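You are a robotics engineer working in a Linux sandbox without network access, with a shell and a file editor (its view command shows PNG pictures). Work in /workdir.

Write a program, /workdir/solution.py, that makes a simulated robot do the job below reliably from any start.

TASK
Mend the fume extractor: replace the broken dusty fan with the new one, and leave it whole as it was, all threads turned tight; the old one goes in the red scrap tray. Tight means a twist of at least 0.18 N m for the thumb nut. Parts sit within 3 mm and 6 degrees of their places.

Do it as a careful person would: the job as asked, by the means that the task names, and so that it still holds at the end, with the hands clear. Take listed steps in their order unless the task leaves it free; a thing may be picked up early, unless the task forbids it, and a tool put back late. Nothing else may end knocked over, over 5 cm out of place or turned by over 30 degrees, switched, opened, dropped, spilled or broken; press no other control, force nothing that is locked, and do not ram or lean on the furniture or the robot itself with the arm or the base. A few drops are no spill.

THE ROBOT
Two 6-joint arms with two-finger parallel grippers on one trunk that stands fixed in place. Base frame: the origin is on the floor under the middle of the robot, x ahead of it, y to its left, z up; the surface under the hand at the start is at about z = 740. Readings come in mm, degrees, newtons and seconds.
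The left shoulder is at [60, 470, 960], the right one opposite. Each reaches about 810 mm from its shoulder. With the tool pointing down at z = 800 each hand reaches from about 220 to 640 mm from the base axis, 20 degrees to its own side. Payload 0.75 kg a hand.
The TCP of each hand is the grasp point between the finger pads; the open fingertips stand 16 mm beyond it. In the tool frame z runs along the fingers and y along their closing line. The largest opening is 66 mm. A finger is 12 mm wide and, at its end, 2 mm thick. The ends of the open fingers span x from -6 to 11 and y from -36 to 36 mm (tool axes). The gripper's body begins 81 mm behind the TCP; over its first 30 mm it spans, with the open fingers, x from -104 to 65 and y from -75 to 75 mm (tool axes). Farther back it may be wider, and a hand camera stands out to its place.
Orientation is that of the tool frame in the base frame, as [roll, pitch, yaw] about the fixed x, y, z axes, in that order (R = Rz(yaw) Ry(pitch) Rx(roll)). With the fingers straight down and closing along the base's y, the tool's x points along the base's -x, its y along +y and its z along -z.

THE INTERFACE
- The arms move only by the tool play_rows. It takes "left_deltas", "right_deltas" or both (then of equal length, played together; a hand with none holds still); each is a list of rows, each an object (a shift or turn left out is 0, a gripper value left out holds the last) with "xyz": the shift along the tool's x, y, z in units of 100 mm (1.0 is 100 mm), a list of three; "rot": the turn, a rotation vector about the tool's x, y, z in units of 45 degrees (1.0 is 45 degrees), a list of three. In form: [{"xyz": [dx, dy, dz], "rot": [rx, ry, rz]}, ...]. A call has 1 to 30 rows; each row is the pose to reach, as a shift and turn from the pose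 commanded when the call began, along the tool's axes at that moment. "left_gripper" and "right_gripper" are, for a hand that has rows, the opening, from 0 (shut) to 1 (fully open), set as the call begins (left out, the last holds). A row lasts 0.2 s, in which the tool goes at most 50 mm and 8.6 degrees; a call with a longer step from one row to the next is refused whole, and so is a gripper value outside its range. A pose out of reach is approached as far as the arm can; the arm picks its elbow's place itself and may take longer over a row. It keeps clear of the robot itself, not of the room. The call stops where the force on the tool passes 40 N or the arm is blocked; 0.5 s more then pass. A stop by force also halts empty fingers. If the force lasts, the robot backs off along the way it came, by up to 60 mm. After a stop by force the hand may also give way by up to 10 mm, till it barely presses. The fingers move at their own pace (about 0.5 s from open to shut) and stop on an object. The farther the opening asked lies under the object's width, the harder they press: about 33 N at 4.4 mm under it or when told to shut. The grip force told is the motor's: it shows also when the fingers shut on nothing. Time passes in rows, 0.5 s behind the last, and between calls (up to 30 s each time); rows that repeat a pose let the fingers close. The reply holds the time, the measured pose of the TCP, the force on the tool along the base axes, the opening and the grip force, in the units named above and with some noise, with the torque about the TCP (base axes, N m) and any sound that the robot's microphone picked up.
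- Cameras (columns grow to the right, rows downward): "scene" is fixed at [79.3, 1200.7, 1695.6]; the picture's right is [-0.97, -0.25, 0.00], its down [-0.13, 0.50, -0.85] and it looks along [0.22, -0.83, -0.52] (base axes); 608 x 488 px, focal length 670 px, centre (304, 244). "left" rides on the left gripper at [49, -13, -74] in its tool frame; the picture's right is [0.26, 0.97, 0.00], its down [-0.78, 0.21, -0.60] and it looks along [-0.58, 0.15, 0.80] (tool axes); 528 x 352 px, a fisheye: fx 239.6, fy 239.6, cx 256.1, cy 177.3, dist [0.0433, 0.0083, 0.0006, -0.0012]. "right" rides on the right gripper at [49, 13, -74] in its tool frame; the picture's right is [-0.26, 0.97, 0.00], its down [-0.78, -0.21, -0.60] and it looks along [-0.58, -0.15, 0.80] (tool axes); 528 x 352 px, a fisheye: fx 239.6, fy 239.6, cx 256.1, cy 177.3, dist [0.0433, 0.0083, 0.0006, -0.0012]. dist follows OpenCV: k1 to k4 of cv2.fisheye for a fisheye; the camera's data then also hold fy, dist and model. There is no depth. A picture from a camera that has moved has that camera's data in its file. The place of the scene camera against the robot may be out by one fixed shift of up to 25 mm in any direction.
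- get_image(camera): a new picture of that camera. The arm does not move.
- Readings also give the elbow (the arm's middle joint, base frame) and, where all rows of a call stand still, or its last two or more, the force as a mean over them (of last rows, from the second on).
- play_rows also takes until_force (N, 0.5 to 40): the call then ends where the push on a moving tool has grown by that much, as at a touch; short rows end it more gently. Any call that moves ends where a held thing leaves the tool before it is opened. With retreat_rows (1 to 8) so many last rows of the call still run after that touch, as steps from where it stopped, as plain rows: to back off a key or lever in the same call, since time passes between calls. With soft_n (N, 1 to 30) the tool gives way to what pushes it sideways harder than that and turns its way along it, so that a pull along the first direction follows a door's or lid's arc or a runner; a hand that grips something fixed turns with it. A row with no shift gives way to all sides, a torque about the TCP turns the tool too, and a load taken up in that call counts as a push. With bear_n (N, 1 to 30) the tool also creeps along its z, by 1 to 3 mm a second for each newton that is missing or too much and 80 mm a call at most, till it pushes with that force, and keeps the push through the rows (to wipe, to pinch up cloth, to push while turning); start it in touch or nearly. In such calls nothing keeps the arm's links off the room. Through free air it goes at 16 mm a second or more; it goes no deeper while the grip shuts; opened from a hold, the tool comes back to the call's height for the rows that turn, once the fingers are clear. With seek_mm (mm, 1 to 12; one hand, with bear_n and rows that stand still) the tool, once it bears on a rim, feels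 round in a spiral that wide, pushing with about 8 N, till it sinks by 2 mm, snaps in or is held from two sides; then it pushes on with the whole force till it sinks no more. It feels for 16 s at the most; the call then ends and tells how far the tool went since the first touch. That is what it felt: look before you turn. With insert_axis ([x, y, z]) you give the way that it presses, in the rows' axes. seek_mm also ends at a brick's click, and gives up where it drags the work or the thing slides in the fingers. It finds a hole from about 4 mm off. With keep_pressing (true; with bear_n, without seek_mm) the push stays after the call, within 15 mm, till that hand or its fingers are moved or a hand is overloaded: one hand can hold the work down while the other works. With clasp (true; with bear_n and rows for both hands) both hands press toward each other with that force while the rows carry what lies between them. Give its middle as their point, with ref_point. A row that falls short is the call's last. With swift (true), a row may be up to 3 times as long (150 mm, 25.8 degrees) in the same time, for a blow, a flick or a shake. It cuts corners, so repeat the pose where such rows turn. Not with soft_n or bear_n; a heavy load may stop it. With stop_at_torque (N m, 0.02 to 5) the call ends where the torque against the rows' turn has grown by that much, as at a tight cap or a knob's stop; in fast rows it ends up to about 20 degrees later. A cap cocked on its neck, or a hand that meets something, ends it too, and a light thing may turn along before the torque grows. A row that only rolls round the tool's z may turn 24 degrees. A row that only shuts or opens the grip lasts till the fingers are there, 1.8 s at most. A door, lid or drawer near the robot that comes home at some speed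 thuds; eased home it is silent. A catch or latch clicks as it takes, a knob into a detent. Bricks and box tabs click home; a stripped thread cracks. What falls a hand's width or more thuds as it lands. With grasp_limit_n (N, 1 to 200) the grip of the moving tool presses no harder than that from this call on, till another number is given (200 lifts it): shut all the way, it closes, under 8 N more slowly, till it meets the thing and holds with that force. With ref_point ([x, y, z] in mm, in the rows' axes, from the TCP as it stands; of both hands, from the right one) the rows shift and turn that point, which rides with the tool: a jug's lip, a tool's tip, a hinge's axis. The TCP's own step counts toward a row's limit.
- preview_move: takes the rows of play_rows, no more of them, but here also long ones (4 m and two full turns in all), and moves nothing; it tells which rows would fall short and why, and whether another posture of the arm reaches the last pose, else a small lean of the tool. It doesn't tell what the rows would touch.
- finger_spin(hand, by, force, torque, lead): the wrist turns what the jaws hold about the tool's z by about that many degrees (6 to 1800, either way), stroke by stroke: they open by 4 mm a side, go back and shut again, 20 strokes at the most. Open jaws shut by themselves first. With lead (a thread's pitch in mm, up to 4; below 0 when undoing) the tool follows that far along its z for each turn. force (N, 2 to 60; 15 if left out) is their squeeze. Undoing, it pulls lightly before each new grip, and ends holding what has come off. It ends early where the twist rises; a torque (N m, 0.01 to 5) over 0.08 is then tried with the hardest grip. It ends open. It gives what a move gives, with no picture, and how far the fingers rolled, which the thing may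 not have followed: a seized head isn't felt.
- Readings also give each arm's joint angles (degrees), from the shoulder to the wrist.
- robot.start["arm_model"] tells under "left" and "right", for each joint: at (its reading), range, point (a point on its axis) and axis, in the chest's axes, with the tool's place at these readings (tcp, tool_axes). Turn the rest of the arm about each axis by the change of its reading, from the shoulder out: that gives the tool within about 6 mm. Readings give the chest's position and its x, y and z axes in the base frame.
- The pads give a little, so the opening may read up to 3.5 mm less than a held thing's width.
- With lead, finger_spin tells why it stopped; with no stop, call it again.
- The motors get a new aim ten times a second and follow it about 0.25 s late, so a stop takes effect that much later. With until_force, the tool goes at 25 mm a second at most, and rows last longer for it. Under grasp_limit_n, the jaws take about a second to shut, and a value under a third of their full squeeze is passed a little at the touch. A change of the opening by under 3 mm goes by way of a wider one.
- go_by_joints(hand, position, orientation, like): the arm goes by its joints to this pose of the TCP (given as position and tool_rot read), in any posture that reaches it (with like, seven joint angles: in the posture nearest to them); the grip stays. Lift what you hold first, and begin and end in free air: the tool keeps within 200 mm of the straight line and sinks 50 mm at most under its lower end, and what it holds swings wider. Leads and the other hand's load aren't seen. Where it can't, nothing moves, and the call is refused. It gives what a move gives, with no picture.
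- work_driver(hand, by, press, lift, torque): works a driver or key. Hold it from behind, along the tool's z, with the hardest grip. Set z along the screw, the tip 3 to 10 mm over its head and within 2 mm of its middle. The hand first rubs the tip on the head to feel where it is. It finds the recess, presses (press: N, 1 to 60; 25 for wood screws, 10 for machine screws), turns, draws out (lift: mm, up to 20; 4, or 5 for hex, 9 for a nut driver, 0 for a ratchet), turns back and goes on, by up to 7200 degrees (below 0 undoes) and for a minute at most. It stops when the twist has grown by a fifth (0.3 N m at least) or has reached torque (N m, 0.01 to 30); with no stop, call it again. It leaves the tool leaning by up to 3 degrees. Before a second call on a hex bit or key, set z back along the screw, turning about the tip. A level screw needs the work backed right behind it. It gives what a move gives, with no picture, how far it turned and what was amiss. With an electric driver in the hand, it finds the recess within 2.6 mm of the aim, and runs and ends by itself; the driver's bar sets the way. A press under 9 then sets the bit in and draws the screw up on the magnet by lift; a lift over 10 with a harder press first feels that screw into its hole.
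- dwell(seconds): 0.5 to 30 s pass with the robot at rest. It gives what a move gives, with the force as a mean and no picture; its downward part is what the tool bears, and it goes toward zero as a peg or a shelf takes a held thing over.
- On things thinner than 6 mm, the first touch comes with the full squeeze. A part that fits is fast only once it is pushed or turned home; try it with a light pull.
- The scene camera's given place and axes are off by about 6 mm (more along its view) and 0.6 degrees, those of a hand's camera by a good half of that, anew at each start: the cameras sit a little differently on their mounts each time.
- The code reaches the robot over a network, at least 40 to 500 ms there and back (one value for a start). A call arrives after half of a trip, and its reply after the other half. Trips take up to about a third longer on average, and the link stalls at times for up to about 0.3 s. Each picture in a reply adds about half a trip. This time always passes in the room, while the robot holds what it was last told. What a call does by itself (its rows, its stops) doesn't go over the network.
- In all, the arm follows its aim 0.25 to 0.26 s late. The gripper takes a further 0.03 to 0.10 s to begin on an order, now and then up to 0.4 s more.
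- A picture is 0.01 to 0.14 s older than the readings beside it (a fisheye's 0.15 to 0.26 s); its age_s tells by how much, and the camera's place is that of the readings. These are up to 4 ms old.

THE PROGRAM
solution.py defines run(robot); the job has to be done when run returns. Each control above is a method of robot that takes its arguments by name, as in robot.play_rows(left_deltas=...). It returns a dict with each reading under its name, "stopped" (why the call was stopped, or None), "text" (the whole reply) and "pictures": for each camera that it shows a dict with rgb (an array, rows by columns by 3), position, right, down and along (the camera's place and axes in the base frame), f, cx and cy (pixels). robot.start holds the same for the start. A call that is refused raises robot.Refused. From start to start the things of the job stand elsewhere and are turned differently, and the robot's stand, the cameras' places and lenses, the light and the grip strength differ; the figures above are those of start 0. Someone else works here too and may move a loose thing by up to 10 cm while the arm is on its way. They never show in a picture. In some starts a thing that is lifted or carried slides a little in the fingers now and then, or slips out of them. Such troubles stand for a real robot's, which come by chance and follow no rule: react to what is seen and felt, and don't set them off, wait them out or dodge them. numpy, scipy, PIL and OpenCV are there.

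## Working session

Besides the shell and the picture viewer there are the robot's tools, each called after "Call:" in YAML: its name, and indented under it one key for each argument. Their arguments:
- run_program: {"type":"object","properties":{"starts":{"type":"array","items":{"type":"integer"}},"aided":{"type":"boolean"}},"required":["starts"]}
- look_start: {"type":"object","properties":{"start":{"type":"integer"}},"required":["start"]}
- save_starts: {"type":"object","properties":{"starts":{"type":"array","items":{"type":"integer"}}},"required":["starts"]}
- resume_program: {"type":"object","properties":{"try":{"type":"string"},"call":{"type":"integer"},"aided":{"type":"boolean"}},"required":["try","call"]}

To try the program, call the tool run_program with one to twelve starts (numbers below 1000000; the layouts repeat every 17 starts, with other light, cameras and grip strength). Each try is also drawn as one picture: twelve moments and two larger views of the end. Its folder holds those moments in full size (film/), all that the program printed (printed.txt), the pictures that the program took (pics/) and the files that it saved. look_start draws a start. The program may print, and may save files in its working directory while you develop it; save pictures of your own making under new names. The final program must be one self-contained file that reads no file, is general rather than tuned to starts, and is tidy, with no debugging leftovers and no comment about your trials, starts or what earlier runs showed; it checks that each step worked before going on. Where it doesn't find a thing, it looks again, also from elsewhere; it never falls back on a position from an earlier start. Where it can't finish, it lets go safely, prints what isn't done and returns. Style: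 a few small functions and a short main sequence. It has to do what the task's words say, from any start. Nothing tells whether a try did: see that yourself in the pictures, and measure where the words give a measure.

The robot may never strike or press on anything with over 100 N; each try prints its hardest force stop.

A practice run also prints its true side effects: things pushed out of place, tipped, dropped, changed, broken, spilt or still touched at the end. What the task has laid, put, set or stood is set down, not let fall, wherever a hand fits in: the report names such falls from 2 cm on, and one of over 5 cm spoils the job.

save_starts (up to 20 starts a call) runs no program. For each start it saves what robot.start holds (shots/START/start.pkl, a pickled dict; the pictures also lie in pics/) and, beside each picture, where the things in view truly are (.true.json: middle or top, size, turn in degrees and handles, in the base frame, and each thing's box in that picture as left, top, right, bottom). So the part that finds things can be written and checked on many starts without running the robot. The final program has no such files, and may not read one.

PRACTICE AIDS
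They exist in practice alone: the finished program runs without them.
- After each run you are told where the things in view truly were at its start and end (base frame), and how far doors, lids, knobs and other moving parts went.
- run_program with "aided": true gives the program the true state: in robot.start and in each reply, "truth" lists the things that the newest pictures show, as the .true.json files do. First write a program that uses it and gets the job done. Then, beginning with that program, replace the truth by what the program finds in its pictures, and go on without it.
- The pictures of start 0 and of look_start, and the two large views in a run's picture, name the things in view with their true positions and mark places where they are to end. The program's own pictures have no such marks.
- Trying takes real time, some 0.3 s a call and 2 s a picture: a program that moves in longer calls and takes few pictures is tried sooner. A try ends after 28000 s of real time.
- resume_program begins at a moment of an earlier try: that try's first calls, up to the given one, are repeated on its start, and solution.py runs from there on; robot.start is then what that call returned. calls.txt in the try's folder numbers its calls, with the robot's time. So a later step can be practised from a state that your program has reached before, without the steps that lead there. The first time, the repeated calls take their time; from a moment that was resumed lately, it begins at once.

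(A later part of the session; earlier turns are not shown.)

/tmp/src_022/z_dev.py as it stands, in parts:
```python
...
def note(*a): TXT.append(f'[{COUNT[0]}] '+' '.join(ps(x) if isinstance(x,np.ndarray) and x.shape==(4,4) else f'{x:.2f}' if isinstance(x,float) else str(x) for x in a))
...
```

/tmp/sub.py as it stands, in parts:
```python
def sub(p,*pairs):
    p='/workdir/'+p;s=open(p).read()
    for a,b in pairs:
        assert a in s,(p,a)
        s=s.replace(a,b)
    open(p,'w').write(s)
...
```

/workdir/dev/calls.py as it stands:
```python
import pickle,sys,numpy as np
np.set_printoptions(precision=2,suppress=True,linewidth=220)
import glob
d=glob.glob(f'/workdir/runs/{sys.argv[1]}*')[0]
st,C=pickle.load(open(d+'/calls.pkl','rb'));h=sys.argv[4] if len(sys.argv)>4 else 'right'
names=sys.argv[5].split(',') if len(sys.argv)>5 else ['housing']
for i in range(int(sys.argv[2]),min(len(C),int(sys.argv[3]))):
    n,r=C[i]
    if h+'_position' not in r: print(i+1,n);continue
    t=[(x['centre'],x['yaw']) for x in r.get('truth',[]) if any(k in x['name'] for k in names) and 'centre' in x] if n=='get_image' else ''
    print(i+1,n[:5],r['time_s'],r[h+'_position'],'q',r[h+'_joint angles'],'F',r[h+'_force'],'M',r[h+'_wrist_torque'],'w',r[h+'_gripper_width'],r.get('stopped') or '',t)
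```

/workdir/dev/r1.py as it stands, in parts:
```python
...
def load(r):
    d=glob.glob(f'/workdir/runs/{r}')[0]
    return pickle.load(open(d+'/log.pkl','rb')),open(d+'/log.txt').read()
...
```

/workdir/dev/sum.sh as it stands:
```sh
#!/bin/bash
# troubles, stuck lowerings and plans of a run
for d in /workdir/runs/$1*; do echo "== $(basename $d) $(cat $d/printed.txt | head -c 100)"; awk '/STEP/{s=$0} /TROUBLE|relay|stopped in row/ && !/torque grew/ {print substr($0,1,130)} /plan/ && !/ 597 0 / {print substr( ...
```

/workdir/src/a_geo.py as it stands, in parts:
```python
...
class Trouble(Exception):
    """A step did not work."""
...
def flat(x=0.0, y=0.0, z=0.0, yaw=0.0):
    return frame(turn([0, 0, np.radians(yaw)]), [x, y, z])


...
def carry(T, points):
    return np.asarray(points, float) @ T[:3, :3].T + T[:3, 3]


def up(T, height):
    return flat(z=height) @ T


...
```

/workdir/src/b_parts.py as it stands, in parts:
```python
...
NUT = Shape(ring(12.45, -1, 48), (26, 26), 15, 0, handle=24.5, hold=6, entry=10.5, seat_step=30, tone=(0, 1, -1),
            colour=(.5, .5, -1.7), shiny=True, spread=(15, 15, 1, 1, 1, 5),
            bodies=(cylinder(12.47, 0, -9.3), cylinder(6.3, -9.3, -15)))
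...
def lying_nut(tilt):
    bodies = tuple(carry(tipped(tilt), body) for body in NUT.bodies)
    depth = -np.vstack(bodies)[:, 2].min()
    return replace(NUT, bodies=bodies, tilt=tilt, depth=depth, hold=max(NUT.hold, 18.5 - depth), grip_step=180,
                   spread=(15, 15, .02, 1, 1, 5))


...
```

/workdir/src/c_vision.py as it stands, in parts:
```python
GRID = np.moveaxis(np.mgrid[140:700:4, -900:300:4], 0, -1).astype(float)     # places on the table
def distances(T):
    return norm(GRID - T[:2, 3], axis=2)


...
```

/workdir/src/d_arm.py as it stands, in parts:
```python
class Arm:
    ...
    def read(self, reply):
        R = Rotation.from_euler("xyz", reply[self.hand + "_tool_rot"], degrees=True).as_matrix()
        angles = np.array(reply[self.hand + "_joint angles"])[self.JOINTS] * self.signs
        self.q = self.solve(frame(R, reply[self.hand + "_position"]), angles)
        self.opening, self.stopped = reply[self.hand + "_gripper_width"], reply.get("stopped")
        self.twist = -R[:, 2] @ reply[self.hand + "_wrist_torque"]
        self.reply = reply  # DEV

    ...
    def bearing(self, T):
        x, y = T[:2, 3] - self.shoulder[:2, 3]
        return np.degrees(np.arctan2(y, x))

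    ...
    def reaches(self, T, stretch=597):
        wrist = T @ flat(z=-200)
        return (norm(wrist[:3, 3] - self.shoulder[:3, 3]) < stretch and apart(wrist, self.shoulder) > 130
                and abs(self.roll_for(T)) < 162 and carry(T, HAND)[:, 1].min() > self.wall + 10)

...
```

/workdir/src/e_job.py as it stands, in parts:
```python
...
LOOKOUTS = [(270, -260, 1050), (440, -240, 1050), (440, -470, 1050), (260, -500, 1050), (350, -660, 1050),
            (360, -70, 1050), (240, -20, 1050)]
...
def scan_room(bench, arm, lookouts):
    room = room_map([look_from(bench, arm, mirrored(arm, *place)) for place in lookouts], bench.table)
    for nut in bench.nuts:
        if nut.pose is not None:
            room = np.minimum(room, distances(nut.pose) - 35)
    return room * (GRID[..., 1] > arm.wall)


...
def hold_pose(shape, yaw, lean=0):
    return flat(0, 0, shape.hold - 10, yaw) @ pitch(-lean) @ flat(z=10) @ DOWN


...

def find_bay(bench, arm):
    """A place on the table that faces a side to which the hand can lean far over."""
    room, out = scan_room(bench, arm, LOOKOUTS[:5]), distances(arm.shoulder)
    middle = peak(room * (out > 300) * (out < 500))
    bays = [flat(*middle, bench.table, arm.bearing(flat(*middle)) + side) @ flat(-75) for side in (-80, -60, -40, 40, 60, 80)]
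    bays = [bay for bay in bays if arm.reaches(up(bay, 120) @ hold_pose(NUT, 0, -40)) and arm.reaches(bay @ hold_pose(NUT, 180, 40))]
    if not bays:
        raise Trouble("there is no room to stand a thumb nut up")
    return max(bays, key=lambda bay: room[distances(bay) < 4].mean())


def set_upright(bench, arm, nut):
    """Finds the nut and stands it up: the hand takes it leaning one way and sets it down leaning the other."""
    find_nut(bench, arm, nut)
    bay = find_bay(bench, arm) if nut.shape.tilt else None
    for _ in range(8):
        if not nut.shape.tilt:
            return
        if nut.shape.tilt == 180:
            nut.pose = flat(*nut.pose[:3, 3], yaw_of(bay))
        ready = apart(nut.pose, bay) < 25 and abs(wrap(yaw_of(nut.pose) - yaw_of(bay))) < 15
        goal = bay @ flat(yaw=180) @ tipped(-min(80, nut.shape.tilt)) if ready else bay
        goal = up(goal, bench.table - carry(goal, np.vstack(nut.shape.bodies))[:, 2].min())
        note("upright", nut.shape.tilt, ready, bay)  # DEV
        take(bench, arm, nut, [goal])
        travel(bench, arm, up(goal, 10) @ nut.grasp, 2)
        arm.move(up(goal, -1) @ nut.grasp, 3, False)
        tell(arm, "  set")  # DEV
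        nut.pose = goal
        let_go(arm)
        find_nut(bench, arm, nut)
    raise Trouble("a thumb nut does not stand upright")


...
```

```bash
cd /workdir; cat dev/v1.py | head -40; python3 - <<'E'
import pickle
st,C=pickle.load(open('runs/024_start9/calls.pkl','rb'))
print(st['arm_model']['right']['range'])
for c in (210,216,282,288,351,358,403,409): print(c,C[c-1][1]['right_joint angles'],C[c-1][1]['right_elbow'],C[c-1][1]['right_position'])
E
```

```text
import pickle,time
for f in('a_geo','b_parts','c_vision'): exec(open(f'/workdir/src/{f}.py').read())
np.set_printoptions(precision=2,suppress=True,linewidth=200)
def view(l):
    v=View(l['pic'],l['pic']['T'])
    v.hide_fingers(l['pose'],l['width'])
    return v
def draw(v,*fits,sc=1):
    im=v.picture['rgb'].copy();im[v.clear==0]=im[v.clear==0]*.6+np.array([60,0,60])
    im=cv2.resize(im,None,fx=sc,fy=sc,interpolation=cv2.INTER_CUBIC)
    for sh,T in fits:
        uv,n,f,s=v.edges(sh.grey(v.rgb),T,sh.edges,2);p=v.pixels(carry(T,sh.edges[:,:3]))
        for a,b,ff,ss in zip(p,uv,f,s):
            if ss: cv2.circle(im,tuple(np.round((a+.5)*sc-.5).astype(int).tolist()),1 if sc>1 else 0,(0,255,0) if ff and norm(a-b)<.9 else (255,0,0),-1)
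    return im
def sheet(ims,n,out='/tmp/a.png'):
    ims=ims+[ims[0]*0]*(-len(ims)%n);cv2.imwrite(out,np.vstack([np.hstack(ims[i:i+n]) for i in range(0,len(ims),n)])[...,::-1])
def ps(T): return f'{T[:3,3]} yaw {yaw_of(T):.1f} tilt {tilt_of(T):.1f}'
[[-175.0, 175.0], [-104.0, 70.0], [0.0, 0.0], [2.0, 178.0], [-175.0, 175.0], [-105.0, 126.0], [-175.0, 175.0]]
210 [-23.4, 31.7, 0.0, 123.2, 36.1, 58.8, -158.3] [251.9, -552.6, 1186.1] [333.7, -478.8, 760.0]
216 [-30.8, 41.6, 0.0, 111.5, 41.0, 92.6, 17.7] [268.6, -596.0, 1145.7] [334.2, -481.4, 817.2]
282 [-1.7, 52.6, 0.0, 75.9, -23.1, 86.0, -29.8] [333.6, -478.2, 1095.7] [463.8, -560.2, 755.6]
288 [-3.1, 43.5, 0.0, 78.1, -20.5, 89.4, 149.5] [307.0, -485.7, 1137.2] [464.1, -562.2, 818.9]
351 [0.5, 31.1, 0.0, 125.7, 48.4, 53.1, -153.9] [268.2, -464.6, 1183.9] [332.8, -348.0, 758.6]
358 [-0.6, 30.0, 0.0, 127.0, 49.8, 52.3, 25.7] [258.8, -472.9, 1190.7] [334.0, -352.2, 761.9]
403 [0.0, 30.1, 0.0, 126.9, 49.6, 52.5, -153.2] [259.7, -470.9, 1188.3] [332.1, -349.0, 761.8]
409 [0.2, 30.0, 0.0, 127.5, 50.5, 52.0, 26.0] [261.7, -468.2, 1191.2] [330.5, -347.9, 760.7]
```

```bash
cd /workdir; python3 dev/calls.py 024_start9 345 356; ls runs | tail -30; ls dev
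```

```text
346 play_ 614.1 [333.2, -347.8, 758.7] q [0.5, 31.1, 0.0, 125.7, 48.5, 53.1, -153.7] F [-3.7, -2.1, 11.5] M [-0.03, 0.26, 0.02] w 41.0  
347 play_ 615.2 [333.1, -347.9, 758.6] q [0.5, 31.1, 0.0, 125.7, 48.4, 53.1, -153.6] F [2.5, -1.1, 14.8] M [-0.09, 0.21, 0.05] w 40.8  
348 play_ 616.3 [333.1, -347.9, 758.6] q [0.5, 31.1, 0.0, 125.7, 48.4, 53.1, -153.6] F [2.5, -1.2, 15.1] M [-0.08, 0.3, 0.01] w 40.8  
349 play_ 617.3 [333.0, -348.0, 758.6] q [0.5, 31.1, 0.0, 125.7, 48.4, 53.1, -153.6] F [5.2, -2.1, 17.7] M [-0.11, 0.28, 0.01] w 40.5  
350 play_ 618.4 [332.9, -348.0, 758.6] q [0.5, 31.1, 0.0, 125.7, 48.4, 53.1, -153.7] F [3.9, -2.3, 18.6] M [-0.13, 0.33, -0.05] w 40.3  
351 play_ 619.5 [332.8, -348.0, 758.6] q [0.5, 31.1, 0.0, 125.7, 48.4, 53.1, -153.9] F [6.1, -1.7, 22.7] M [-0.17, 0.43, 0.04] w 40.2  
352 play_ 620.5 [329.7, -349.1, 758.7] q [0.5, 31.0, 0.0, 125.8, 47.6, 53.5, -153.9] F [-2.3, 0.6, -0.5] M [-0.06, -0.09, -0.07] w 24.7 stopped in row 1 (right hand): the force on the tool passed its limit at 40 N (the readings are from after the stop); the commanded pose is now the measured one 
353 go_by 621.4 [330.4, -349.1, 758.7] q [0.5, 31.0, 0.0, 125.8, 47.7, 53.4, -154.0] F [1.6, 0.5, 3.9] M [0.08, -0.02, -0.05] w 25.5  
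354 play_ 626.1 [326.3, -351.3, 864.2] q [0.5, 12.3, 0.0, 125.8, 39.1, 67.3, -139.1] F [-1.0, 1.0, -3.7] M [-0.01, -0.1, -0.04] w 25.5  
355 play_ 632.0 [332.2, -353.2, 865.3] q [-0.6, 11.5, 0.0, 126.8, 41.2, 65.5, 12.7] F [3.5, 1.0, -1.9] M [-0.03, 0.06, 0.11] w 25.5  
356 play_ 633.9 [333.8, -353.6, 866.2] q [-0.8, 11.3, 0.0, 126.8, 41.4, 65.3, 42.4] F [3.8, -0.8, -2.6] M [-0.02, 0.05, 0.05] w 25.5  
019_start4
019_start5
020_start1
020_start14
020_start2
020_start3
021_start10
021_start11
021_start12
021_start13
021_start15
021_start16
021_start4
021_start5
021_start6
021_start7
021_start8
021_start9
022_start13
022_start15
022_start16
022_start6
022_start9
023_start16
023_start3
023_start9
024_start16
024_start3
024_start6
024_start9
calls.py
dd.pkl
fing.pkl
fits.pkl
geo.py
l1.py
lay.py
lib0.py
lib1.py
m1.py
m10.py
m11.py
m12.py
m13.py
m14.py
m15.py
m16.py
m2.py
m3.py
m4.py
m5.py
m6.py
m7.py
m8.py
m9.py
main1.py
main2.py
main3.py
mk.sh
mkstate.py
n1.py
n2.py
n3.py
n4.py
off.pkl
off2.pkl
pics.py
r1.py
slips.py
state0.pkl
sum.sh
t1.py
t2.py
t20.py
t3.py
t4.py
t5.py
v1.py
v2.py
v3.py
v4.py
v5.py
v6.py
w1.py
w2.py
```

```bash
cd /workdir; cat /tmp/sub.py; python3 - <<'E'
exec(open('/tmp/sub.py').read())
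sub('src/b_parts.py',('18.5 - depth','20.5 - depth'))
s=open('src/e_job.py').read()
a=s.index('def find_bay');b=s.index('def set_upright')
s=s[:a]+'''def find_bay(bench, arm):
    """A place on the table that faces a side to which the hand can lean far over."""
    def clearance(bay):
        below_hand = carry(bay, [(0, 0, 0), (55, 0, 0), (110, 0, 0)])[:, :2]
        return min(map_coordinates(room, (below_hand - GRID[0, 0]).T / 4, order=0) + [15, 0, 0])

    room, out = scan_room(bench, arm, LOOKOUTS[:5]), distances(arm.shoulder)
    places = GRID[((room > 35) & (out > 260) & (out < 500))][::7]
    bays = [flat(*place, bench.table, arm.bearing(flat(*place)) + side) for place in places for side in (-90, -65, -40, 40, 65, 90)]
    for bay in sorted(bays, key=clearance, reverse=True):
        if all(arm.reaches(up(bay, height) @ hold_pose(NUT, yaw, lean))
               for height in (15, 120) for yaw, lean in ((0, -40), (180, 40), (0, 0))):
            note("bay", bay, clearance(bay))  # DEV
            return bay
    raise Trouble("there is no room to stand a thumb nut up")


'''+s[b:]
open('src/e_job.py','w').write(s)
E
dev/mk.sh -
```

```text
def sub(p,*pairs):
    p='/workdir/'+p;s=open(p).read()
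    for a,b in pairs:
        assert a in s,(p,a)
        s=s.replace(a,b)
    open(p,'w').write(s)
def between(p,a,b,new):
    p='/workdir/'+p;s=open(p).read();i=s.index(a);j=s.index(b,i) if b else len(s)
    open(p,'w').write(s[:i]+new+s[j:])
```

Call:
run_program:
  starts: [6,9,16,3]
  aided: true

```text
start 6: the program ran to its end; ended at 1915 s after 984 calls; force stops 0; side effects: none; picture: runs/025_start6/film.png
truly, at the start (base frame, mm): extractor housing middle [297.0, -221.0, 789.0], turned -96.0 degrees; new fan middle [259.0, -406.0, 758.0], turned -165.0 degrees; carbon filter middle [297.0, -221.0, 805.0], turned -96.0 degrees; extractor grille middle [297.0, -221.0, 828.0], turned -96.0 degrees; thumb nut middle [303.0, -159.0, 829.0], turned -96.0 degrees; thumb nut middle [291.0, -282.0, 829.0], turned -96.0 degrees; scrap top [326.0, 75.0, 744.0], turned -71.0 degrees; red scrap tray middle [326.0, 75.0, 755.0], turned -71.0 degrees; leaflet middle [600.0, -263.0, 873.0], turned -85.0 degrees
truly, at the end (base frame, mm): extractor housing middle [296.0, -225.0, 789.0], turned -98.0 degrees; new fan middle [296.0, -225.0, 772.0], turned -98.0 degrees; carbon filter middle [295.0, -225.0, 805.0], turned -98.0 degrees; extractor grille middle [296.0, -224.0, 828.0], turned -98.0 degrees; thumb nut middle [304.0, -163.0, 829.0], turned 115.0 degrees; thumb nut middle [287.0, -286.0, 829.0], turned -119.0 degrees; broken dusty fan middle [328.0, 72.0, 762.0], turned -71.0 degrees; scrap top [326.0, 75.0, 744.0], turned -71.0 degrees; yellow plug middle [384.0, 460.0, 746.0], turned -90.0 degrees; green plug middle [384.0, 346.0, 746.0], turned -90.0 degrees; leaflet middle [615.0, -282.0, 873.0], turned -81.0 degrees
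The extractor is mended.

start 9: the program ran to its end; ended at 1328 s after 808 calls; force stops 0; side effects: none; picture: runs/025_start9/film.png
truly, at the start (base frame, mm): extractor housing middle [391.0, -60.0, 789.0], turned -75.0 degrees; new fan middle [522.0, -307.0, 758.0], turned -161.0 degrees; carbon filter middle [391.0, -60.0, 805.0], turned -75.0 degrees; extractor grille middle [391.0, -60.0, 828.0], turned -75.0 degrees; thumb nut middle [375.0, 0.0, 829.0], turned -75.0 degrees; thumb nut middle [407.0, -119.0, 829.0], turned -75.0 degrees; scrap top [395.0, 143.0, 744.0], turned -66.0 degrees; red scrap tray middle [395.0, 143.0, 755.0], turned -66.0 degrees; leaflet middle [716.0, -21.0, 873.0], turned -94.0 degrees
truly, at the end (base frame, mm): extractor housing middle [396.0, -66.0, 789.0], turned -73.0 degrees; carbon filter middle [396.0, -66.0, 805.0], turned -73.0 degrees; extractor grille middle [396.0, -66.0, 828.0], turned -73.0 degrees; thumb nut middle [377.0, -7.0, 829.0], turned -125.0 degrees; thumb nut middle [414.0, -126.0, 829.0], turned -108.0 degrees; broken dusty fan middle [391.0, 141.0, 762.0], turned -66.0 degrees; scrap top [395.0, 143.0, 744.0], turned -66.0 degrees; red scrap tray middle [395.0, 143.0, 755.0], turned -66.0 degrees
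The extractor is mended.

start 16: the program ran to its end; ended at 1283 s after 777 calls; force stops 0; side effects: none; picture: runs/025_start16/film.png
truly, at the start (base frame, mm): extractor housing middle [320.0, -270.0, 789.0], turned -48.0 degrees; new fan middle [400.0, -507.0, 758.0], turned -71.0 degrees; carbon filter middle [320.0, -270.0, 805.0], turned -48.0 degrees; extractor grille middle [320.0, -270.0, 828.0], turned -48.0 degrees; thumb nut middle [278.0, -224.0, 829.0], turned -48.0 degrees; thumb nut middle [361.0, -316.0, 829.0], turned -48.0 degrees; scrap top [318.0, -29.0, 744.0], turned 57.0 degrees; red scrap tray middle [318.0, -29.0, 755.0], turned 57.0 degrees; leaflet middle [623.0, -130.0, 873.0], turned -97.0 degrees; green plug middle [334.0, 296.0, 746.0], turned -90.0 degrees
truly, at the end (base frame, mm): extractor housing middle [319.0, -271.0, 789.0], turned -47.0 degrees; new fan middle [319.0, -272.0, 772.0], turned -47.0 degrees; carbon filter middle [319.0, -272.0, 805.0], turned -48.0 degrees; extractor grille middle [319.0, -272.0, 828.0], turned -47.0 degrees; thumb nut middle [277.0, -226.0, 829.0], turned -97.0 degrees; thumb nut middle [360.0, -317.0, 829.0], turned -81.0 degrees; broken dusty fan middle [318.0, -30.0, 762.0], turned -33.0 degrees; scrap top [318.0, -29.0, 744.0], turned 57.0 degrees; yellow plug middle [334.0, 410.0, 746.0], turned -90.0 degrees; green plug middle [334.0, 296.0, 746.0], turned -90.0 degrees; wiring chart middle [644.0, 590.0, 906.0], turned -90.0 degrees
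The extractor is mended.

start 3: the program ran to its end; ended at 1765 s after 999 calls; force stops 1, the hardest at 40 N; side effects: none; picture: runs/025_start3/film.png
truly, at the start (base frame, mm): extractor housing middle [294.0, -76.0, 789.0], turned -36.0 degrees; new fan middle [495.0, -62.0, 758.0], turned 90.0 degrees; carbon filter middle [294.0, -76.0, 805.0], turned -36.0 degrees; extractor grille middle [294.0, -76.0, 828.0], turned -36.0 degrees; thumb nut middle [244.0, -39.0, 829.0], turned -36.0 degrees; thumb nut middle [344.0, -113.0, 829.0], turned -36.0 degrees; scrap top [489.0, 250.0, 744.0], turned -70.0 degrees; red scrap tray middle [489.0, 250.0, 755.0], turned -70.0 degrees
truly, at the end (base frame, mm): extractor housing middle [292.0, -77.0, 789.0], turned -39.0 degrees; new fan middle [293.0, -77.0, 772.0], turned 141.0 degrees; carbon filter middle [291.0, -78.0, 805.0], turned -39.0 degrees; extractor grille middle [292.0, -78.0, 828.0], turned -39.0 degrees; broken dusty fan middle [490.0, 243.0, 762.0], turned 20.0 degrees; scrap top [489.0, 250.0, 744.0], turned -70.0 degrees; safety goggles middle [730.0, -468.0, 777.0], turned -105.0 degrees; red scrap tray middle [489.0, 250.0, 755.0], turned -70.0 degrees
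Stopped: the right hand was stopped: stopped in row 1 (right hand): the force on the tool passed its limit at 40 N (the readings are from after the stop); the commanded pose is now the measured one. Not done: fit thumb nut, tighten thumb nut, fit thumb nut, tighten thumb nut, put back, stow.
```

```bash
cd /workdir; dev/sum.sh 025 30; grep -h "lies\|bay\|upright" runs/025*/log.txt | cut -c1-200
```

```text
== 025_start16 The extractor is mended.
[249]   >> play_rows ['stopped in row 9 (right hand): the held thing left the tool; the commanded pose is now the measured one']
[250] TROUBLE the thumb nut slipped out of the fingers
   stuck 0 unsettled 0
== 025_start3 Stopped: the right hand was stopped: stopped in row 1 (right hand): the force on the tool passed its
[295] TROUBLE the thumb nut slipped out of the fingers
[352] plan thumb nut 597 40 roll -128.77 50.81 [ 451.72 -254
[378] plan thumb nut 597 40 roll 46.49 -128.75 [ 451.72 -254
[409] plan thumb nut 597 40 roll -128.44 50.81 [ 451.72 -254
[434] plan thumb nut 597 40 roll 46.07 -128.75 [ 451.72 -254
[464] plan thumb nut 597 40 roll -128.79 50.81 [ 451.72 -254
[471]   >> play_rows ['stopped in row 11 (right hand): the held thing left the tool; the commanded pose is now the measured one']
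[472] TROUBLE the thumb nut slipped out of the fingers
[676] plan old fan 597 8 roll 17.12 -2.44 [487.79 248.29 768
[711] plan new fan 597 8 roll -0.54 -37.64 [282.6  -71.98 77
[752] TROUBLE the filter is not where it was
[855] TROUBLE row 10 steps farther than a row can; nothing moved
[882]   >> play_rows ['stops so far: 1', 'stopped in row 9 (right hand): the arm was blocked (hand on something outside); the comm
[883] TROUBLE the right hand was stopped: stopped in row 9 (right hand): the arm was blocked (hand on something outside); the comm
[910]   >> play_rows ['stops so far: 2', 'stopped in row 10 (right hand): the arm was blocked (hand on something outside); the com
[911] TROUBLE the right hand was stopped: stopped in row 10 (right hand): the arm was blocked (hand on something outside); the com
[938]   >> play_rows ['stops so far: 3', 'stopped in row 10 (right hand): the arm was blocked (hand on something outside); the com
[939] TROUBLE the right hand was stopped: stopped in row 10 (right hand): the arm was blocked (hand on something outside); the com
[966]   >> play_rows ['stops so far: 4', 'stopped in row 10 (right hand): the arm was blocked (hand on something outside); the com
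[967] TROUBLE the right hand was stopped: stopped in row 10 (right hand): the arm was blocked (hand on something outside); the com
[995]   >> play_rows ['stops so far: 5, the hardest at 40 N', 'stopped in row 1 (right hand): the force on the tool passed its lim
[996] TROUBLE the right hand was stopped: stopped in row 1 (right hand): the force on the tool passed its limit at 40 N (the readi
   stuck 0 unsettled 15
== 025_start6 The extractor is mended.
[255] TROUBLE the thumb nut slipped out of the fingers
[440] plan old fan 597 8 roll 9.53 0.83 [305.12  79.02 769.7
[602]   >> play_rows ['stopped in row 12 (right hand): the held thing left the tool; the commanded pose is now the measured one']
[603] TROUBLE the thumb nut slipped out of the fingers
[659] plan thumb nut 597 40 roll -61.93 117.34 [ 309.5  -551
   stuck 1 unsettled 3
== 025_start9 The extractor is mended.
[391] plan old fan 597 16 roll 0.09 8.44 [396.41 141.57 769.
   stuck 3 unsettled 4
[265]   lies [0.17 0.2  0.04] 0.0: 0.967; 43: 0.936; 90: 0.880; 180: 0.959; [ 547.97 -495.69  754.65] yaw 0.0 tilt 0.0
[527]   lies [0.21 0.23 0.04] 0.0: 1.000; 43: 0.974; 90: 0.929; 180: 0.994; [ 480.07 -387.53  754.65] yaw 0.0 tilt 0.0
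[654]   lies [0.21 0.21 0.  ] 0.0: 1.006; 43: 0.983; 90: 0.931; 180: 0.993; [ 568.46 -408.    754.65] yaw 0.0 tilt 0.0
[310]   lies [0.21 0.2  0.08] 0.0: 0.943; 43: 0.893; 90: 0.836; 180: 0.959; [ 388.   -460.43  748.62] yaw 0.0 tilt 0.0
[325] bay [ 448.   -252.    739.32] yaw -35.7 tilt 0.0 157.36
[325] upright 180 False [ 448.   -252.    739.32] yaw -35.7 tilt 0.0
[351]   lies [0.22 0.23 0.23] 0.0: 0.992; 43: 0.955; 90: 0.887; 180: 1.004; [ 449.7  -252.24  748.62] yaw 0.0 tilt 0.0
[351] upright 180 True [ 448.   -252.    739.32] yaw -35.7 tilt 0.0
[377]   lies [0.2  0.2  0.21] 0.0: 0.907; 43: 0.937; 90: 0.972; 180: 0.918; [ 456.2  -250.76  756.44] yaw -30.0 tilt 0.0
[377] upright 90 True [ 448.   -252.    739.32] yaw -35.7 tilt 0.0
[408]   lies [0.22 0.24 0.23] 0.0: 0.997; 43: 0.959; 90: 0.889; 180: 1.004; [ 449.25 -249.25  748.62] yaw 0.0 tilt 0.0
[408] upright 180 True [ 448.   -252.    739.32] yaw -35.7 tilt 0.0
[433]   lies [0.21 0.2  0.2 ] 0.0: 0.907; 43: 0.939; 90: 0.970; 180: 0.917; [ 452.85 -255.77  756.44] yaw -30.0 tilt 0.0
[433] upright 90 True [ 448.   -252.    739.32] yaw -35.7 tilt 0.0
[463]   lies [0.22 0.24 0.23] 0.0: 1.001; 43: 0.964; 90: 0.892; 180: 1.010; [ 448.78 -252.67  748.62] yaw 0.0 tilt 0.0
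[463] upright 180 True [ 448.   -252.    739.32] yaw -35.7 tilt 0.0
[488]   lies [0.22 0.23 0.23] 0.0: 0.997; 43: 0.961; 90: 0.892; 180: 1.006; [ 445.68 -251.19  748.62] yaw 0.0 tilt 0.0
[503] bay [ 460.   -480.    739.32] yaw 38.6 tilt 0.0 153.48
[503] upright 180 False [ 460.   -480.    739.32] yaw 38.6 tilt 0.0
[528]   lies [0.2  0.19 0.21] 0.0: 0.958; 43: 0.923; 90: 0.880; 180: 0.932; [ 463.33 -478.6   754.32] yaw 0.0 tilt 0.0
[854]   lies [0.21 0.21 0.2 ] 0.0: 0.970; 43: 0.928; 90: 0.881; 180: 0.970; [ 280.   -478.33  754.32] yaw 0.0 tilt 0.0
[880]   lies [0.21 0.21 0.2 ] 0.0: 0.986; 43: 0.944; 90: 0.896; 180: 0.970; [ 279.42 -478.06  754.32] yaw 0.0 tilt 0.0
[908]   lies [0.21 0.21 0.2 ] 0.0: 0.979; 43: 0.935; 90: 0.885; 180: 0.974; [ 280.07 -478.03  754.32] yaw 0.0 tilt 0.0
[936]   lies [0.21 0.2  0.21] 0.0: 0.982; 43: 0.941; 90: 0.894; 180: 0.966; [ 280.   -478.    754.32] yaw 0.0 tilt 0.0
[964]   lies [0.21 0.2  0.2 ] 0.0: 0.975; 43: 0.935; 90: 0.883; 180: 0.969; [ 280.   -478.    754.32] yaw 0.0 tilt 0.0
[992]   lies [0.21 0.21 0.2 ] 0.0: 0.978; 43: 0.935; 90: 0.888; 180: 0.976; [ 280.08 -479.03  754.32] yaw 0.0 tilt 0.0
[270]   lies [0.19 0.2  0.21] 0.0: 0.949; 43: 0.915; 90: 0.858; 180: 0.983; [ 565.88 -570.25  750.04] yaw 0.0 tilt 0.0
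[285] bay [ 392.   -492.    740.74] yaw 86.2 tilt 0.0 85.51
[285] upright 180 False [ 392.   -492.    740.74] yaw 86.2 tilt 0.0
[310]   lies [0.22 0.22 0.11] 0.0: 0.981; 43: 0.937; 90: 0.882; 180: 0.980; [ 392.33 -492.8   755.74] yaw 0.0 tilt 0.0
[579]   lies [0.19 0.2  0.2 ] 0.0: 0.973; 43: 0.931; 90: 0.887; 180: 0.982; [ 466.55 -573.42  750.04] yaw 0.0 tilt 0.0
[594] bay [ 308.   -552.    740.74] yaw 71.7 tilt 0.0 125.34
[594] upright 180 False [ 308.   -552.    740.74] yaw 71.7 tilt 0.0
[618]   lies [0.18 0.09 0.08] 0.0: 0.839; 43: 0.871; 90: 0.883; 180: 0.855; [ 476.58 -553.    757.86] yaw 60.0 tilt 0.0
[633] bay [ 308.   -556.    740.74] yaw 70.9 tilt 0.0 121.45
[633] upright 90 False [ 308.   -556.    740.74] yaw 70.9 tilt 0.0
[658]   lies [0.18 0.13 0.15] 0.0: 0.871; 43: 0.902; 90: 0.947; 180: 0.875; [ 308.39 -555.17  757.86] yaw 70.0 tilt 0.0
[658] upright 90 True [ 308.   -556.    740.74] yaw 70.9 tilt 0.0
[684]   lies [0.19 0.19 0.12] 0.0: 0.965; 43: 0.924; 90: 0.853; 180: 0.956; [ 307.59 -556.93  755.74] yaw 0.0 tilt 0.0
[811]   lies [0.2  0.2  0.21] 0.0: 0.955; 43: 0.918; 90: 0.861; 180: 0.984; [ 566.76 -567.17  750.04] yaw 0.0 tilt 0.0
[826] bay [ 360.   -480.    740.74] yaw -91.9 tilt 0.0 174.10
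[826] upright 180 False [ 360.   -480.    740.74] yaw -91.9 tilt 0.0
[852]   lies [0.22 0.22 0.13] 0.0: 0.992; 43: 0.950; 90: 0.896; 180: 0.981; [ 362.53 -482.53  755.74] yaw 0.0 tilt 0.0
[527]   lies [0.21 0.23 0.14] 0.0: 0.997; 43: 0.948; 90: 0.891; 180: 0.982; [ 448.17 -410.83  755.08] yaw 0.0 tilt 0.0
[661]   lies [0.21 0.2  0.  ] 0.0: 1.002; 43: 0.981; 90: 0.917; 180: 0.982; [ 489.47 -517.13  755.08] yaw 0.0 tilt 0.0
```

```bash
cd /workdir; awk -F'[][]' '$2>=735 && $2<=915' runs/025_start3/log.txt | grep -v "stops so far: [0-9]*'\]$" | cut -c1-230; python3 dev/calls.py 025_start3 840 885
```

```text
[736]   held [ -0.71  -0.24 -18.5 ] yaw -45.2 tilt 8.4 0.80
[736] lowered new fan [ 1.27  0.44 -0.71] yaw -0.1 tilt 0.5
[740]   see new fan [283.85 -71.24 776.91] 51 0 0.84; [283.85 -71.24 776.91] 51 0 0.84;
[740] placed new fan [ 1.37 -0.51 -0.99] yaw -0.3 tilt 0.0
[740] STEP fit filter
[744]   see filter [ 465.64 -220.76  747.39] -150 0 1.00; [ 465.64 -220.76  747.39] -150 0 1.00;
[747]   see extractor [282.54 -72.02 820.63] -39 0 0.94; [282.54 -72.02 820.63] -39 0 0.94;
[748] plan filter 597 0 roll 1.53 -80.33 [282.54 -72.02 801.83] yaw -38.9 tilt 0.0
[752]   see filter [ 478.95 -215.38  748.27] -150 1 0.39; [ 473.95 -205.78  745.23] -150 1 0.38;
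[752] TROUBLE the filter is not where it was
[760]   see filter [ 479.43 -215.78  747.9 ] -150 1 0.35; [ 474.15 -206.38  745.02] -150 2 0.28;
[763]   see filter [ 452.27 -169.78  748.64] -150 0 0.98; [ 460.93 -164.76  749.09] -150 1 0.74;
[766]   see filter [ 451.88 -168.04  747.3 ] -150 0 0.95; [ 451.88 -168.04  747.3 ] -150 0 0.95;
[768]   see filter [ 451.89 -168.11  747.26] -150 0 0.96; [ 451.89 -168.11  747.26] -150 0 0.96;
[771]   see extractor [282.58 -72.3  820.67] -39 0 0.95; [282.58 -72.3  820.67] -39 0 0.95;
[772] plan filter 597 0 roll 7.55 -80.41 [282.58 -72.3  801.87] yaw -38.8 tilt 0.0
[776]   see filter [ 451.66 -167.87  747.  ] -150 0 0.96; [ 451.66 -167.87  747.  ] -150 0 0.96;
[777]   grip at [0.59 0.39 1.14] [ 0.13 -0.26 -0.68  0.13 -0.3  -0.14]
[782]   see extractor [283.64 -73.99 819.57] -39 0 0.94; [283.62 -73.9  819.5 ] -39 0 0.93;
[786]   held [ -1.09  -0.18 -19.34] yaw -179.8 tilt 0.5 0.90
[795]   held [ -0.98  -0.15 -19.36] yaw -179.9 tilt 0.3 0.84
[795] lowered filter [-0.48 -0.23 -0.5 ] yaw 0.0 tilt 0.6
[799]   see filter [282.84 -72.06 802.07] -39 0 0.90; [282.85 -72.05 802.07] -39 0 0.90;
[799] placed filter [0.06 0.36 0.2 ] yaw -0.1 tilt 0.0
[799] STEP fit grille
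[803]   see grille [ 312.92 -295.83  743.15] -60 1 1.00; [ 312.92 -295.83  743.15] -60 1 1.00;
[806]   see extractor [282.66 -72.44 820.73] -39 0 0.94; [282.66 -72.44 820.73] -39 0 0.94;
[807] plan grille 597 0 roll 4.51 9.57 [282.66 -72.44 820.73] yaw -38.8 tilt 0.0
[811]   see grille [ 312.52 -294.84  741.7 ] -60 0 0.98; [ 312.52 -294.84  741.7 ] -60 0 0.98;
[812]   grip at [ 0.28 -0.28 -0.14] [ 0.02 -0.21  0.21  0.27 -0.14 -0.47]
[817]   see extractor [285.59 -70.62 819.56] -39 1 0.89; [285.63 -70.59 819.53] -39 1 0.88;
[820]   held [  0.07  -0.06 -20.16] yaw -89.3 tilt 0.3 0.82
[824]   go 4 0.73 [-0.04  0.63 -0.08] 0.63
[829]   held [  0.08  -0.04 -20.15] yaw -89.2 tilt 0.4 0.85
[829] lowered grille [ 0.28 -0.21 -0.35] yaw 0.0 tilt 0.2
[833]   see grille [283.13 -73.19 820.63] -39 0 0.97; [283.13 -73.19 820.63] -39 0 0.97;
[833] placed grille [ 0.83 -0.29 -0.1 ] yaw -0.1 tilt 0.0
[833] STEP fit thumb nut
[841]   >> play_rows ["right hand out of reach, approached as far as the arm can: row 10 (row 10: the arm would meet the robot's body; short by 2.0 mm and 4.0 degrees)"]
[843]   >> play_rows ["right hand out of reach, approached as far as the arm can: row 12 (row 12: the arm would meet the robot's body; short by 1.0 mm and 3.0 degrees)"]
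[845]   >> play_rows ["right hand out of reach, approached as far as the arm can: row 14 (row 14: the arm would meet the robot's body; short by 1.0 mm and 4.0 degrees)"]
[846]   go 5 5 [-0.62 10.22  0.06] 54.01
[848]   >> play_rows ["right hand out of reach, approached as far as the arm can: row 16 (row 16: the arm would meet the robot's body; short by 1.0 mm and 5.0 degrees)"]
[852]   go 5 6 [5.89 7.16 0.75] 54.88
[854] examine [ 279.93 -478.95  739.32] yaw -2.3 tilt 0.0 41.413395 [ 284. -476.]
[854]   lies [0.21 0.21 0.2 ] 0.0: 0.970; 43: 0.928; 90: 0.881; 180: 0.970; [ 280.   -478.33  754.32] yaw 0.0 tilt 0.0
[854]    T thumb nut [475.0, -377.0, 747.0] -102.00 0 [740.0, 755.0]
[854]    T thumb nut [287.0, -478.0, 747.0] -79.00 0 [740.0, 755.0]
[855] TROUBLE row 10 steps farther than a row can; nothing moved
[867]   >> play_rows ["right hand out of reach, approached as far as the arm can: row 10 (row 10: the arm would meet the robot's body; short by 1.0 mm and 4.0 degrees)"]
[869]   >> play_rows ["right hand out of reach, approached as far as the arm can: row 12 (row 12: the arm would meet the robot's body; short by 1.0 mm and 4.0 degrees)"]
[872]   go 5 5 [1.   7.48 1.44] 53.09
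[874]   >> play_rows ["right hand out of reach, approached as far as the arm can: row 16 (row 16: the arm would meet the robot's body; short by 1.0 mm and 3.0 degrees)"]
[875]   >> play_rows ["right hand out of reach, approached as far as the arm can: row 16 (row 16: the arm would meet the robot's body; short by 1.0 mm and 5.0 degrees)"]
[878]   go 5 6 [ 9.56 -0.28  7.78] 59.68
[880] examine [ 280.   -478.33  739.32] yaw -2.1 tilt 0.0 41.010483 [ 288. -476.]
[880]   lies [0.21 0.21 0.2 ] 0.0: 0.986; 43: 0.944; 90: 0.896; 180: 0.970; [ 279.42 -478.06  754.32] yaw 0.0 tilt 0.0
[880]    T thumb nut [475.0, -377.0, 747.0] -102.00 0 [740.0, 755.0]
[880]    T thumb nut [287.0, -478.0, 747.0] -79.00 0 [740.0, 755.0]
[882]   >> play_rows ['stops so far: 1', 'stopped in row 9 (right hand): the arm was blocked (hand on something outside); the commanded pose is now the measured one']
[883] TROUBLE the right hand was stopped: stopped in row 9 (right hand): the arm was blocked (hand on something outside); the commanded pose is now the measured one
[900]   go 5 5 [-1.04 10.78 -0.3 ] 52.71
[906]   go 5 6 [13.57 -1.17  2.24] 56.02
[908] examine [ 279.42 -478.06  739.32] yaw -2.1 tilt 0.0 42.289368 [ 288. -476.]
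[908]   lies [0.21 0.21 0.2 ] 0.0: 0.979; 43: 0.935; 90: 0.885; 180: 0.974; [ 280.07 -478.03  754.32] yaw 0.0 tilt 0.0
[908]    T thumb nut [475.0, -377.0, 747.0] -102.00 0 [740.0, 755.0]
[908]    T thumb nut [287.0, -478.0, 747.0] -79.00 0 [740.0, 755.0]
[910]   >> play_rows ['stops so far: 2', 'stopped in row 10 (right hand): the arm was blocked (hand on something outside); the commanded pose is now the measured one']
[911] TROUBLE the right hand was stopped: stopped in row 10 (right hand): the arm was blocked (hand on something outside); the commanded pose is now the measured one
841 play_ 1360.5 [213.1, -496.1, 866.3] q [-8.9, -29.5, 0.0, 157.6, -0.8, 47.5, -56.4] F [1.9, 0.4, -0.8] M [0.01, 0.09, 0.0] w 65.8  
842 play_ 1363.7 [214.1, -500.5, 867.4] q [-10.3, -29.5, 0.0, 157.3, -0.9, 47.6, -57.4] F [2.7, -0.5, -2.2] M [0.0, -0.11, -0.04] w 65.8  
843 play_ 1366.7 [212.3, -496.9, 865.6] q [-10.0, -29.5, 0.0, 157.7, -0.1, 47.4, -54.5] F [1.8, 0.3, -0.2] M [0.0, -0.09, 0.01] w 65.8  
844 play_ 1370.0 [212.0, -502.4, 866.6] q [-12.0, -29.5, 0.0, 157.4, -0.1, 47.9, -55.8] F [3.1, 0.3, -2.2] M [-0.05, -0.12, 0.02] w 65.8  
845 play_ 1373.4 [208.7, -500.4, 864.8] q [-11.6, -29.6, 0.0, 158.0, 0.0, 48.0, -52.0] F [2.7, 0.0, -1.1] M [-0.07, -0.05, -0.01] w 65.8  
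846 play_ 1377.0 [208.2, -501.9, 864.4] q [-12.4, -29.5, 0.0, 157.9, 0.2, 48.0, -50.3] F [2.1, -0.2, -0.6] M [-0.03, -0.12, -0.01] w 65.8  
847 play_ 1381.0 [206.3, -503.7, 864.7] q [-13.2, -29.4, 0.0, 157.8, 0.2, 48.7, -49.7] F [2.7, 0.1, -1.5] M [0.02, -0.13, -0.05] w 65.8  
848 play_ 1384.8 [203.7, -506.1, 863.9] q [-13.4, -29.5, 0.0, 158.0, -0.8, 48.8, -45.5] F [2.4, 0.6, -1.3] M [0.0, -0.02, 0.0] w 65.8  
849 play_ 1389.0 [202.4, -510.7, 864.5] q [-14.6, -29.6, 0.0, 158.0, -1.3, 49.1, -43.9] F [2.2, -0.2, -2.1] M [-0.02, -0.09, 0.03] w 65.8  
850 play_ 1393.4 [207.5, -512.7, 864.8] q [-15.3, -29.7, 0.0, 158.1, -0.9, 47.3, -43.3] F [2.7, -0.4, 0.2] M [0.05, 0.1, -0.01] w 65.8  
851 play_ 1397.8 [207.9, -513.9, 864.9] q [-16.3, -29.7, 0.0, 158.1, -0.2, 47.0, -45.3] F [-0.3, 0.2, 0.0] M [0.04, 0.03, -0.05] w 65.8  
852 play_ 1402.0 [214.4, -505.4, 865.0] q [-14.8, -26.7, 0.0, 156.0, 2.0, 48.4, -53.0] F [-0.6, 0.9, -0.2] M [0.05, 0.04, -0.01] w 65.8  
853 dwell 1403.1 [214.5, -505.5, 865.1] q [-14.8, -26.7, 0.0, 156.0, 2.0, 48.4, -53.1] F [-1.8, 0.7, 0.3] M [-0.02, 0.05, -0.02] w 65.8  
854 get_image
855 play_ 1409.2 [649.7, -381.8, 898.9] q [9.2, 54.9, 0.0, 32.5, -2.0, 87.8, 14.2] F [-10.0, -1.0, -0.6] M [0.03, -0.07, -0.03] w 65.8  
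856 go_by 1410.1 [648.4, -381.6, 888.2] q [9.2, 55.7, 0.0, 32.9, -2.0, 87.5, 14.1] F [9.5, 1.8, 0.7] M [-0.04, 0.12, 0.0] w 65.8  
857 play_ 1411.4 [648.2, -381.7, 887.7] q [9.2, 55.7, 0.0, 33.1, -2.0, 87.4, 14.1] F [7.9, 1.4, -0.2] M [-0.03, 0.12, -0.01] w 65.8  
858 go_by 1412.2 [648.1, -381.7, 887.7] q [9.2, 55.6, 0.0, 33.1, -2.0, 87.4, 14.1] F [7.9, 1.3, 0.0] M [0.0, 0.12, -0.02] w 65.8  
859 play_ 1413.7 [648.1, -381.7, 887.9] q [9.2, 55.6, 0.0, 33.1, -2.0, 87.4, 14.1] F [6.2, 0.8, 0.5] M [-0.05, 0.09, 0.0] w 65.8  
860 play_ 1415.1 [648.1, -381.7, 888.0] q [9.2, 55.6, 0.0, 33.2, -2.0, 87.4, 14.1] F [7.1, 1.5, 0.2] M [-0.03, 0.07, 0.0] w 65.8  
861 play_ 1419.4 [300.6, -422.7, 870.6] q [11.5, -10.8, 0.0, 141.6, -0.6, 44.6, 113.5] F [4.6, 0.4, -1.5] M [-0.02, 0.09, 0.01] w 65.8  
862 dwell 1420.5 [300.2, -422.5, 870.2] q [11.7, -10.8, 0.0, 141.8, -0.8, 44.5, 114.1] F [3.4, 0.3, -1.5] M [0.04, 0.09, -0.03] w 65.8  
863 get_image
864 play_ 1424.8 [218.8, -475.9, 866.5] q [-1.5, -28.5, 0.0, 156.9, -0.7, 47.5, 4.2] F [3.7, 0.1, -1.7] M [0.01, -0.11, -0.01] w 65.8  
865 dwell 1425.9 [218.5, -475.9, 866.4] q [-1.5, -28.5, 0.0, 156.9, -0.7, 47.5, 4.2] F [3.2, 0.1, -1.7] M [0.02, -0.1, -0.02] w 65.8  
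866 get_image
867 play_ 1428.6 [212.8, -495.0, 866.3] q [-8.6, -29.6, 0.0, 157.6, -0.7, 47.7, -56.2] F [3.6, 0.4, -1.2] M [0.01, -0.03, -0.02] w 65.8  
868 play_ 1431.8 [212.9, -502.1, 868.1] q [-10.5, -29.8, 0.0, 157.4, -1.6, 47.9, -57.6] F [2.7, 2.3, -1.4] M [-0.02, -0.1, -0.05] w 65.8  
869 play_ 1434.8 [211.1, -497.8, 864.3] q [-9.8, -29.2, 0.0, 157.8, -0.6, 47.5, -53.1] F [3.2, -0.2, -0.2] M [0.0, 0.14, -0.01] w 65.8  
870 play_ 1438.4 [211.8, -503.8, 866.2] q [-11.7, -29.6, 0.0, 157.6, -1.0, 47.6, -53.6] F [2.1, -1.2, -0.7] M [-0.06, -0.13, -0.01] w 65.8  
871 play_ 1442.0 [211.5, -503.6, 866.3] q [-12.0, -29.6, 0.0, 157.6, -0.6, 47.7, -52.9] F [3.0, -1.6, -1.3] M [0.0, -0.1, -0.01] w 65.8  
872 play_ 1445.6 [210.0, -504.2, 865.9] q [-12.6, -29.6, 0.0, 157.7, -0.2, 47.7, -51.3] F [2.1, -0.3, -0.8] M [-0.02, -0.03, 0.0] w 65.8  
873 play_ 1449.2 [207.2, -502.6, 864.0] q [-13.1, -29.6, 0.0, 158.1, 0.6, 47.9, -50.3] F [3.2, 0.8, 0.5] M [0.0, 0.04, 0.01] w 65.8  
874 play_ 1453.0 [204.8, -505.2, 863.9] q [-14.0, -29.6, 0.0, 158.1, 0.3, 48.4, -47.9] F [1.9, 0.6, -0.9] M [-0.03, -0.09, -0.03] w 65.8  
875 play_ 1456.8 [203.4, -508.3, 863.2] q [-15.0, -29.6, 0.0, 158.3, 0.0, 48.2, -44.5] F [0.6, 0.6, -0.2] M [-0.02, -0.05, 0.03] w 65.8  
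876 play_ 1461.0 [200.3, -512.5, 862.8] q [-16.2, -29.6, 0.0, 158.4, -0.7, 48.6, -43.8] F [0.3, -0.9, -1.8] M [-0.03, -0.07, 0.01] w 65.8  
877 play_ 1465.2 [216.0, -515.7, 866.0] q [-14.8, -26.9, 0.0, 155.9, -1.7, 47.5, -47.2] F [-3.4, 0.7, 0.8] M [0.05, 0.01, -0.02] w 65.8  
878 play_ 1469.2 [219.1, -510.5, 872.6] q [-8.5, -29.2, 0.0, 156.0, -6.3, 48.2, -37.2] F [2.7, -0.4, -2.2] M [-0.05, -0.1, -0.01] w 65.8  
879 dwell 1470.2 [218.9, -510.4, 872.6] q [-8.6, -29.2, 0.0, 156.1, -6.3, 48.2, -37.4] F [1.6, -0.4, -1.2] M [-0.01, -0.06, -0.02] w 65.8  
880 get_image
881 play_ 1476.5 [655.4, -389.1, 902.3] q [7.7, 55.2, 0.0, 31.2, 0.2, 87.5, 8.8] F [-8.3, -0.2, -1.4] M [-0.02, -0.12, -0.02] w 65.8  
882 play_ 1478.9 [654.5, -570.9, 909.0] q [-10.6, 56.3, 0.0, 28.0, 3.2, 89.3, 16.7] F [-7.8, 4.9, -1.8] M [-0.16, -0.09, -0.02] w 65.8 stopped in row 9 (right hand): the arm was blocked (hand on something outside); the commanded pose is now the measured one 
883 go_by 1479.8 [657.2, -571.8, 885.0] q [-10.6, 58.2, 0.0, 28.8, 2.7, 87.3, 14.0] F [7.3, 11.9, 7.1] M [-1.85, -0.06, -0.45] w 65.8  
884 go_by 1480.6 [657.9, -570.9, 888.2] q [-10.5, 57.8, 0.0, 29.0, 2.7, 87.1, 13.9] F [2.8, -0.2, 1.3] M [0.03, 0.05, -0.01] w 65.8  
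885 play_ 1482.0 [657.4, -570.7, 887.0] q [-10.5, 57.8, 0.0, 29.1, 2.7, 87.1, 14.0] F [3.8, -0.3, 1.5] M [0.03, 0.09, 0.03] w 65.8  
```

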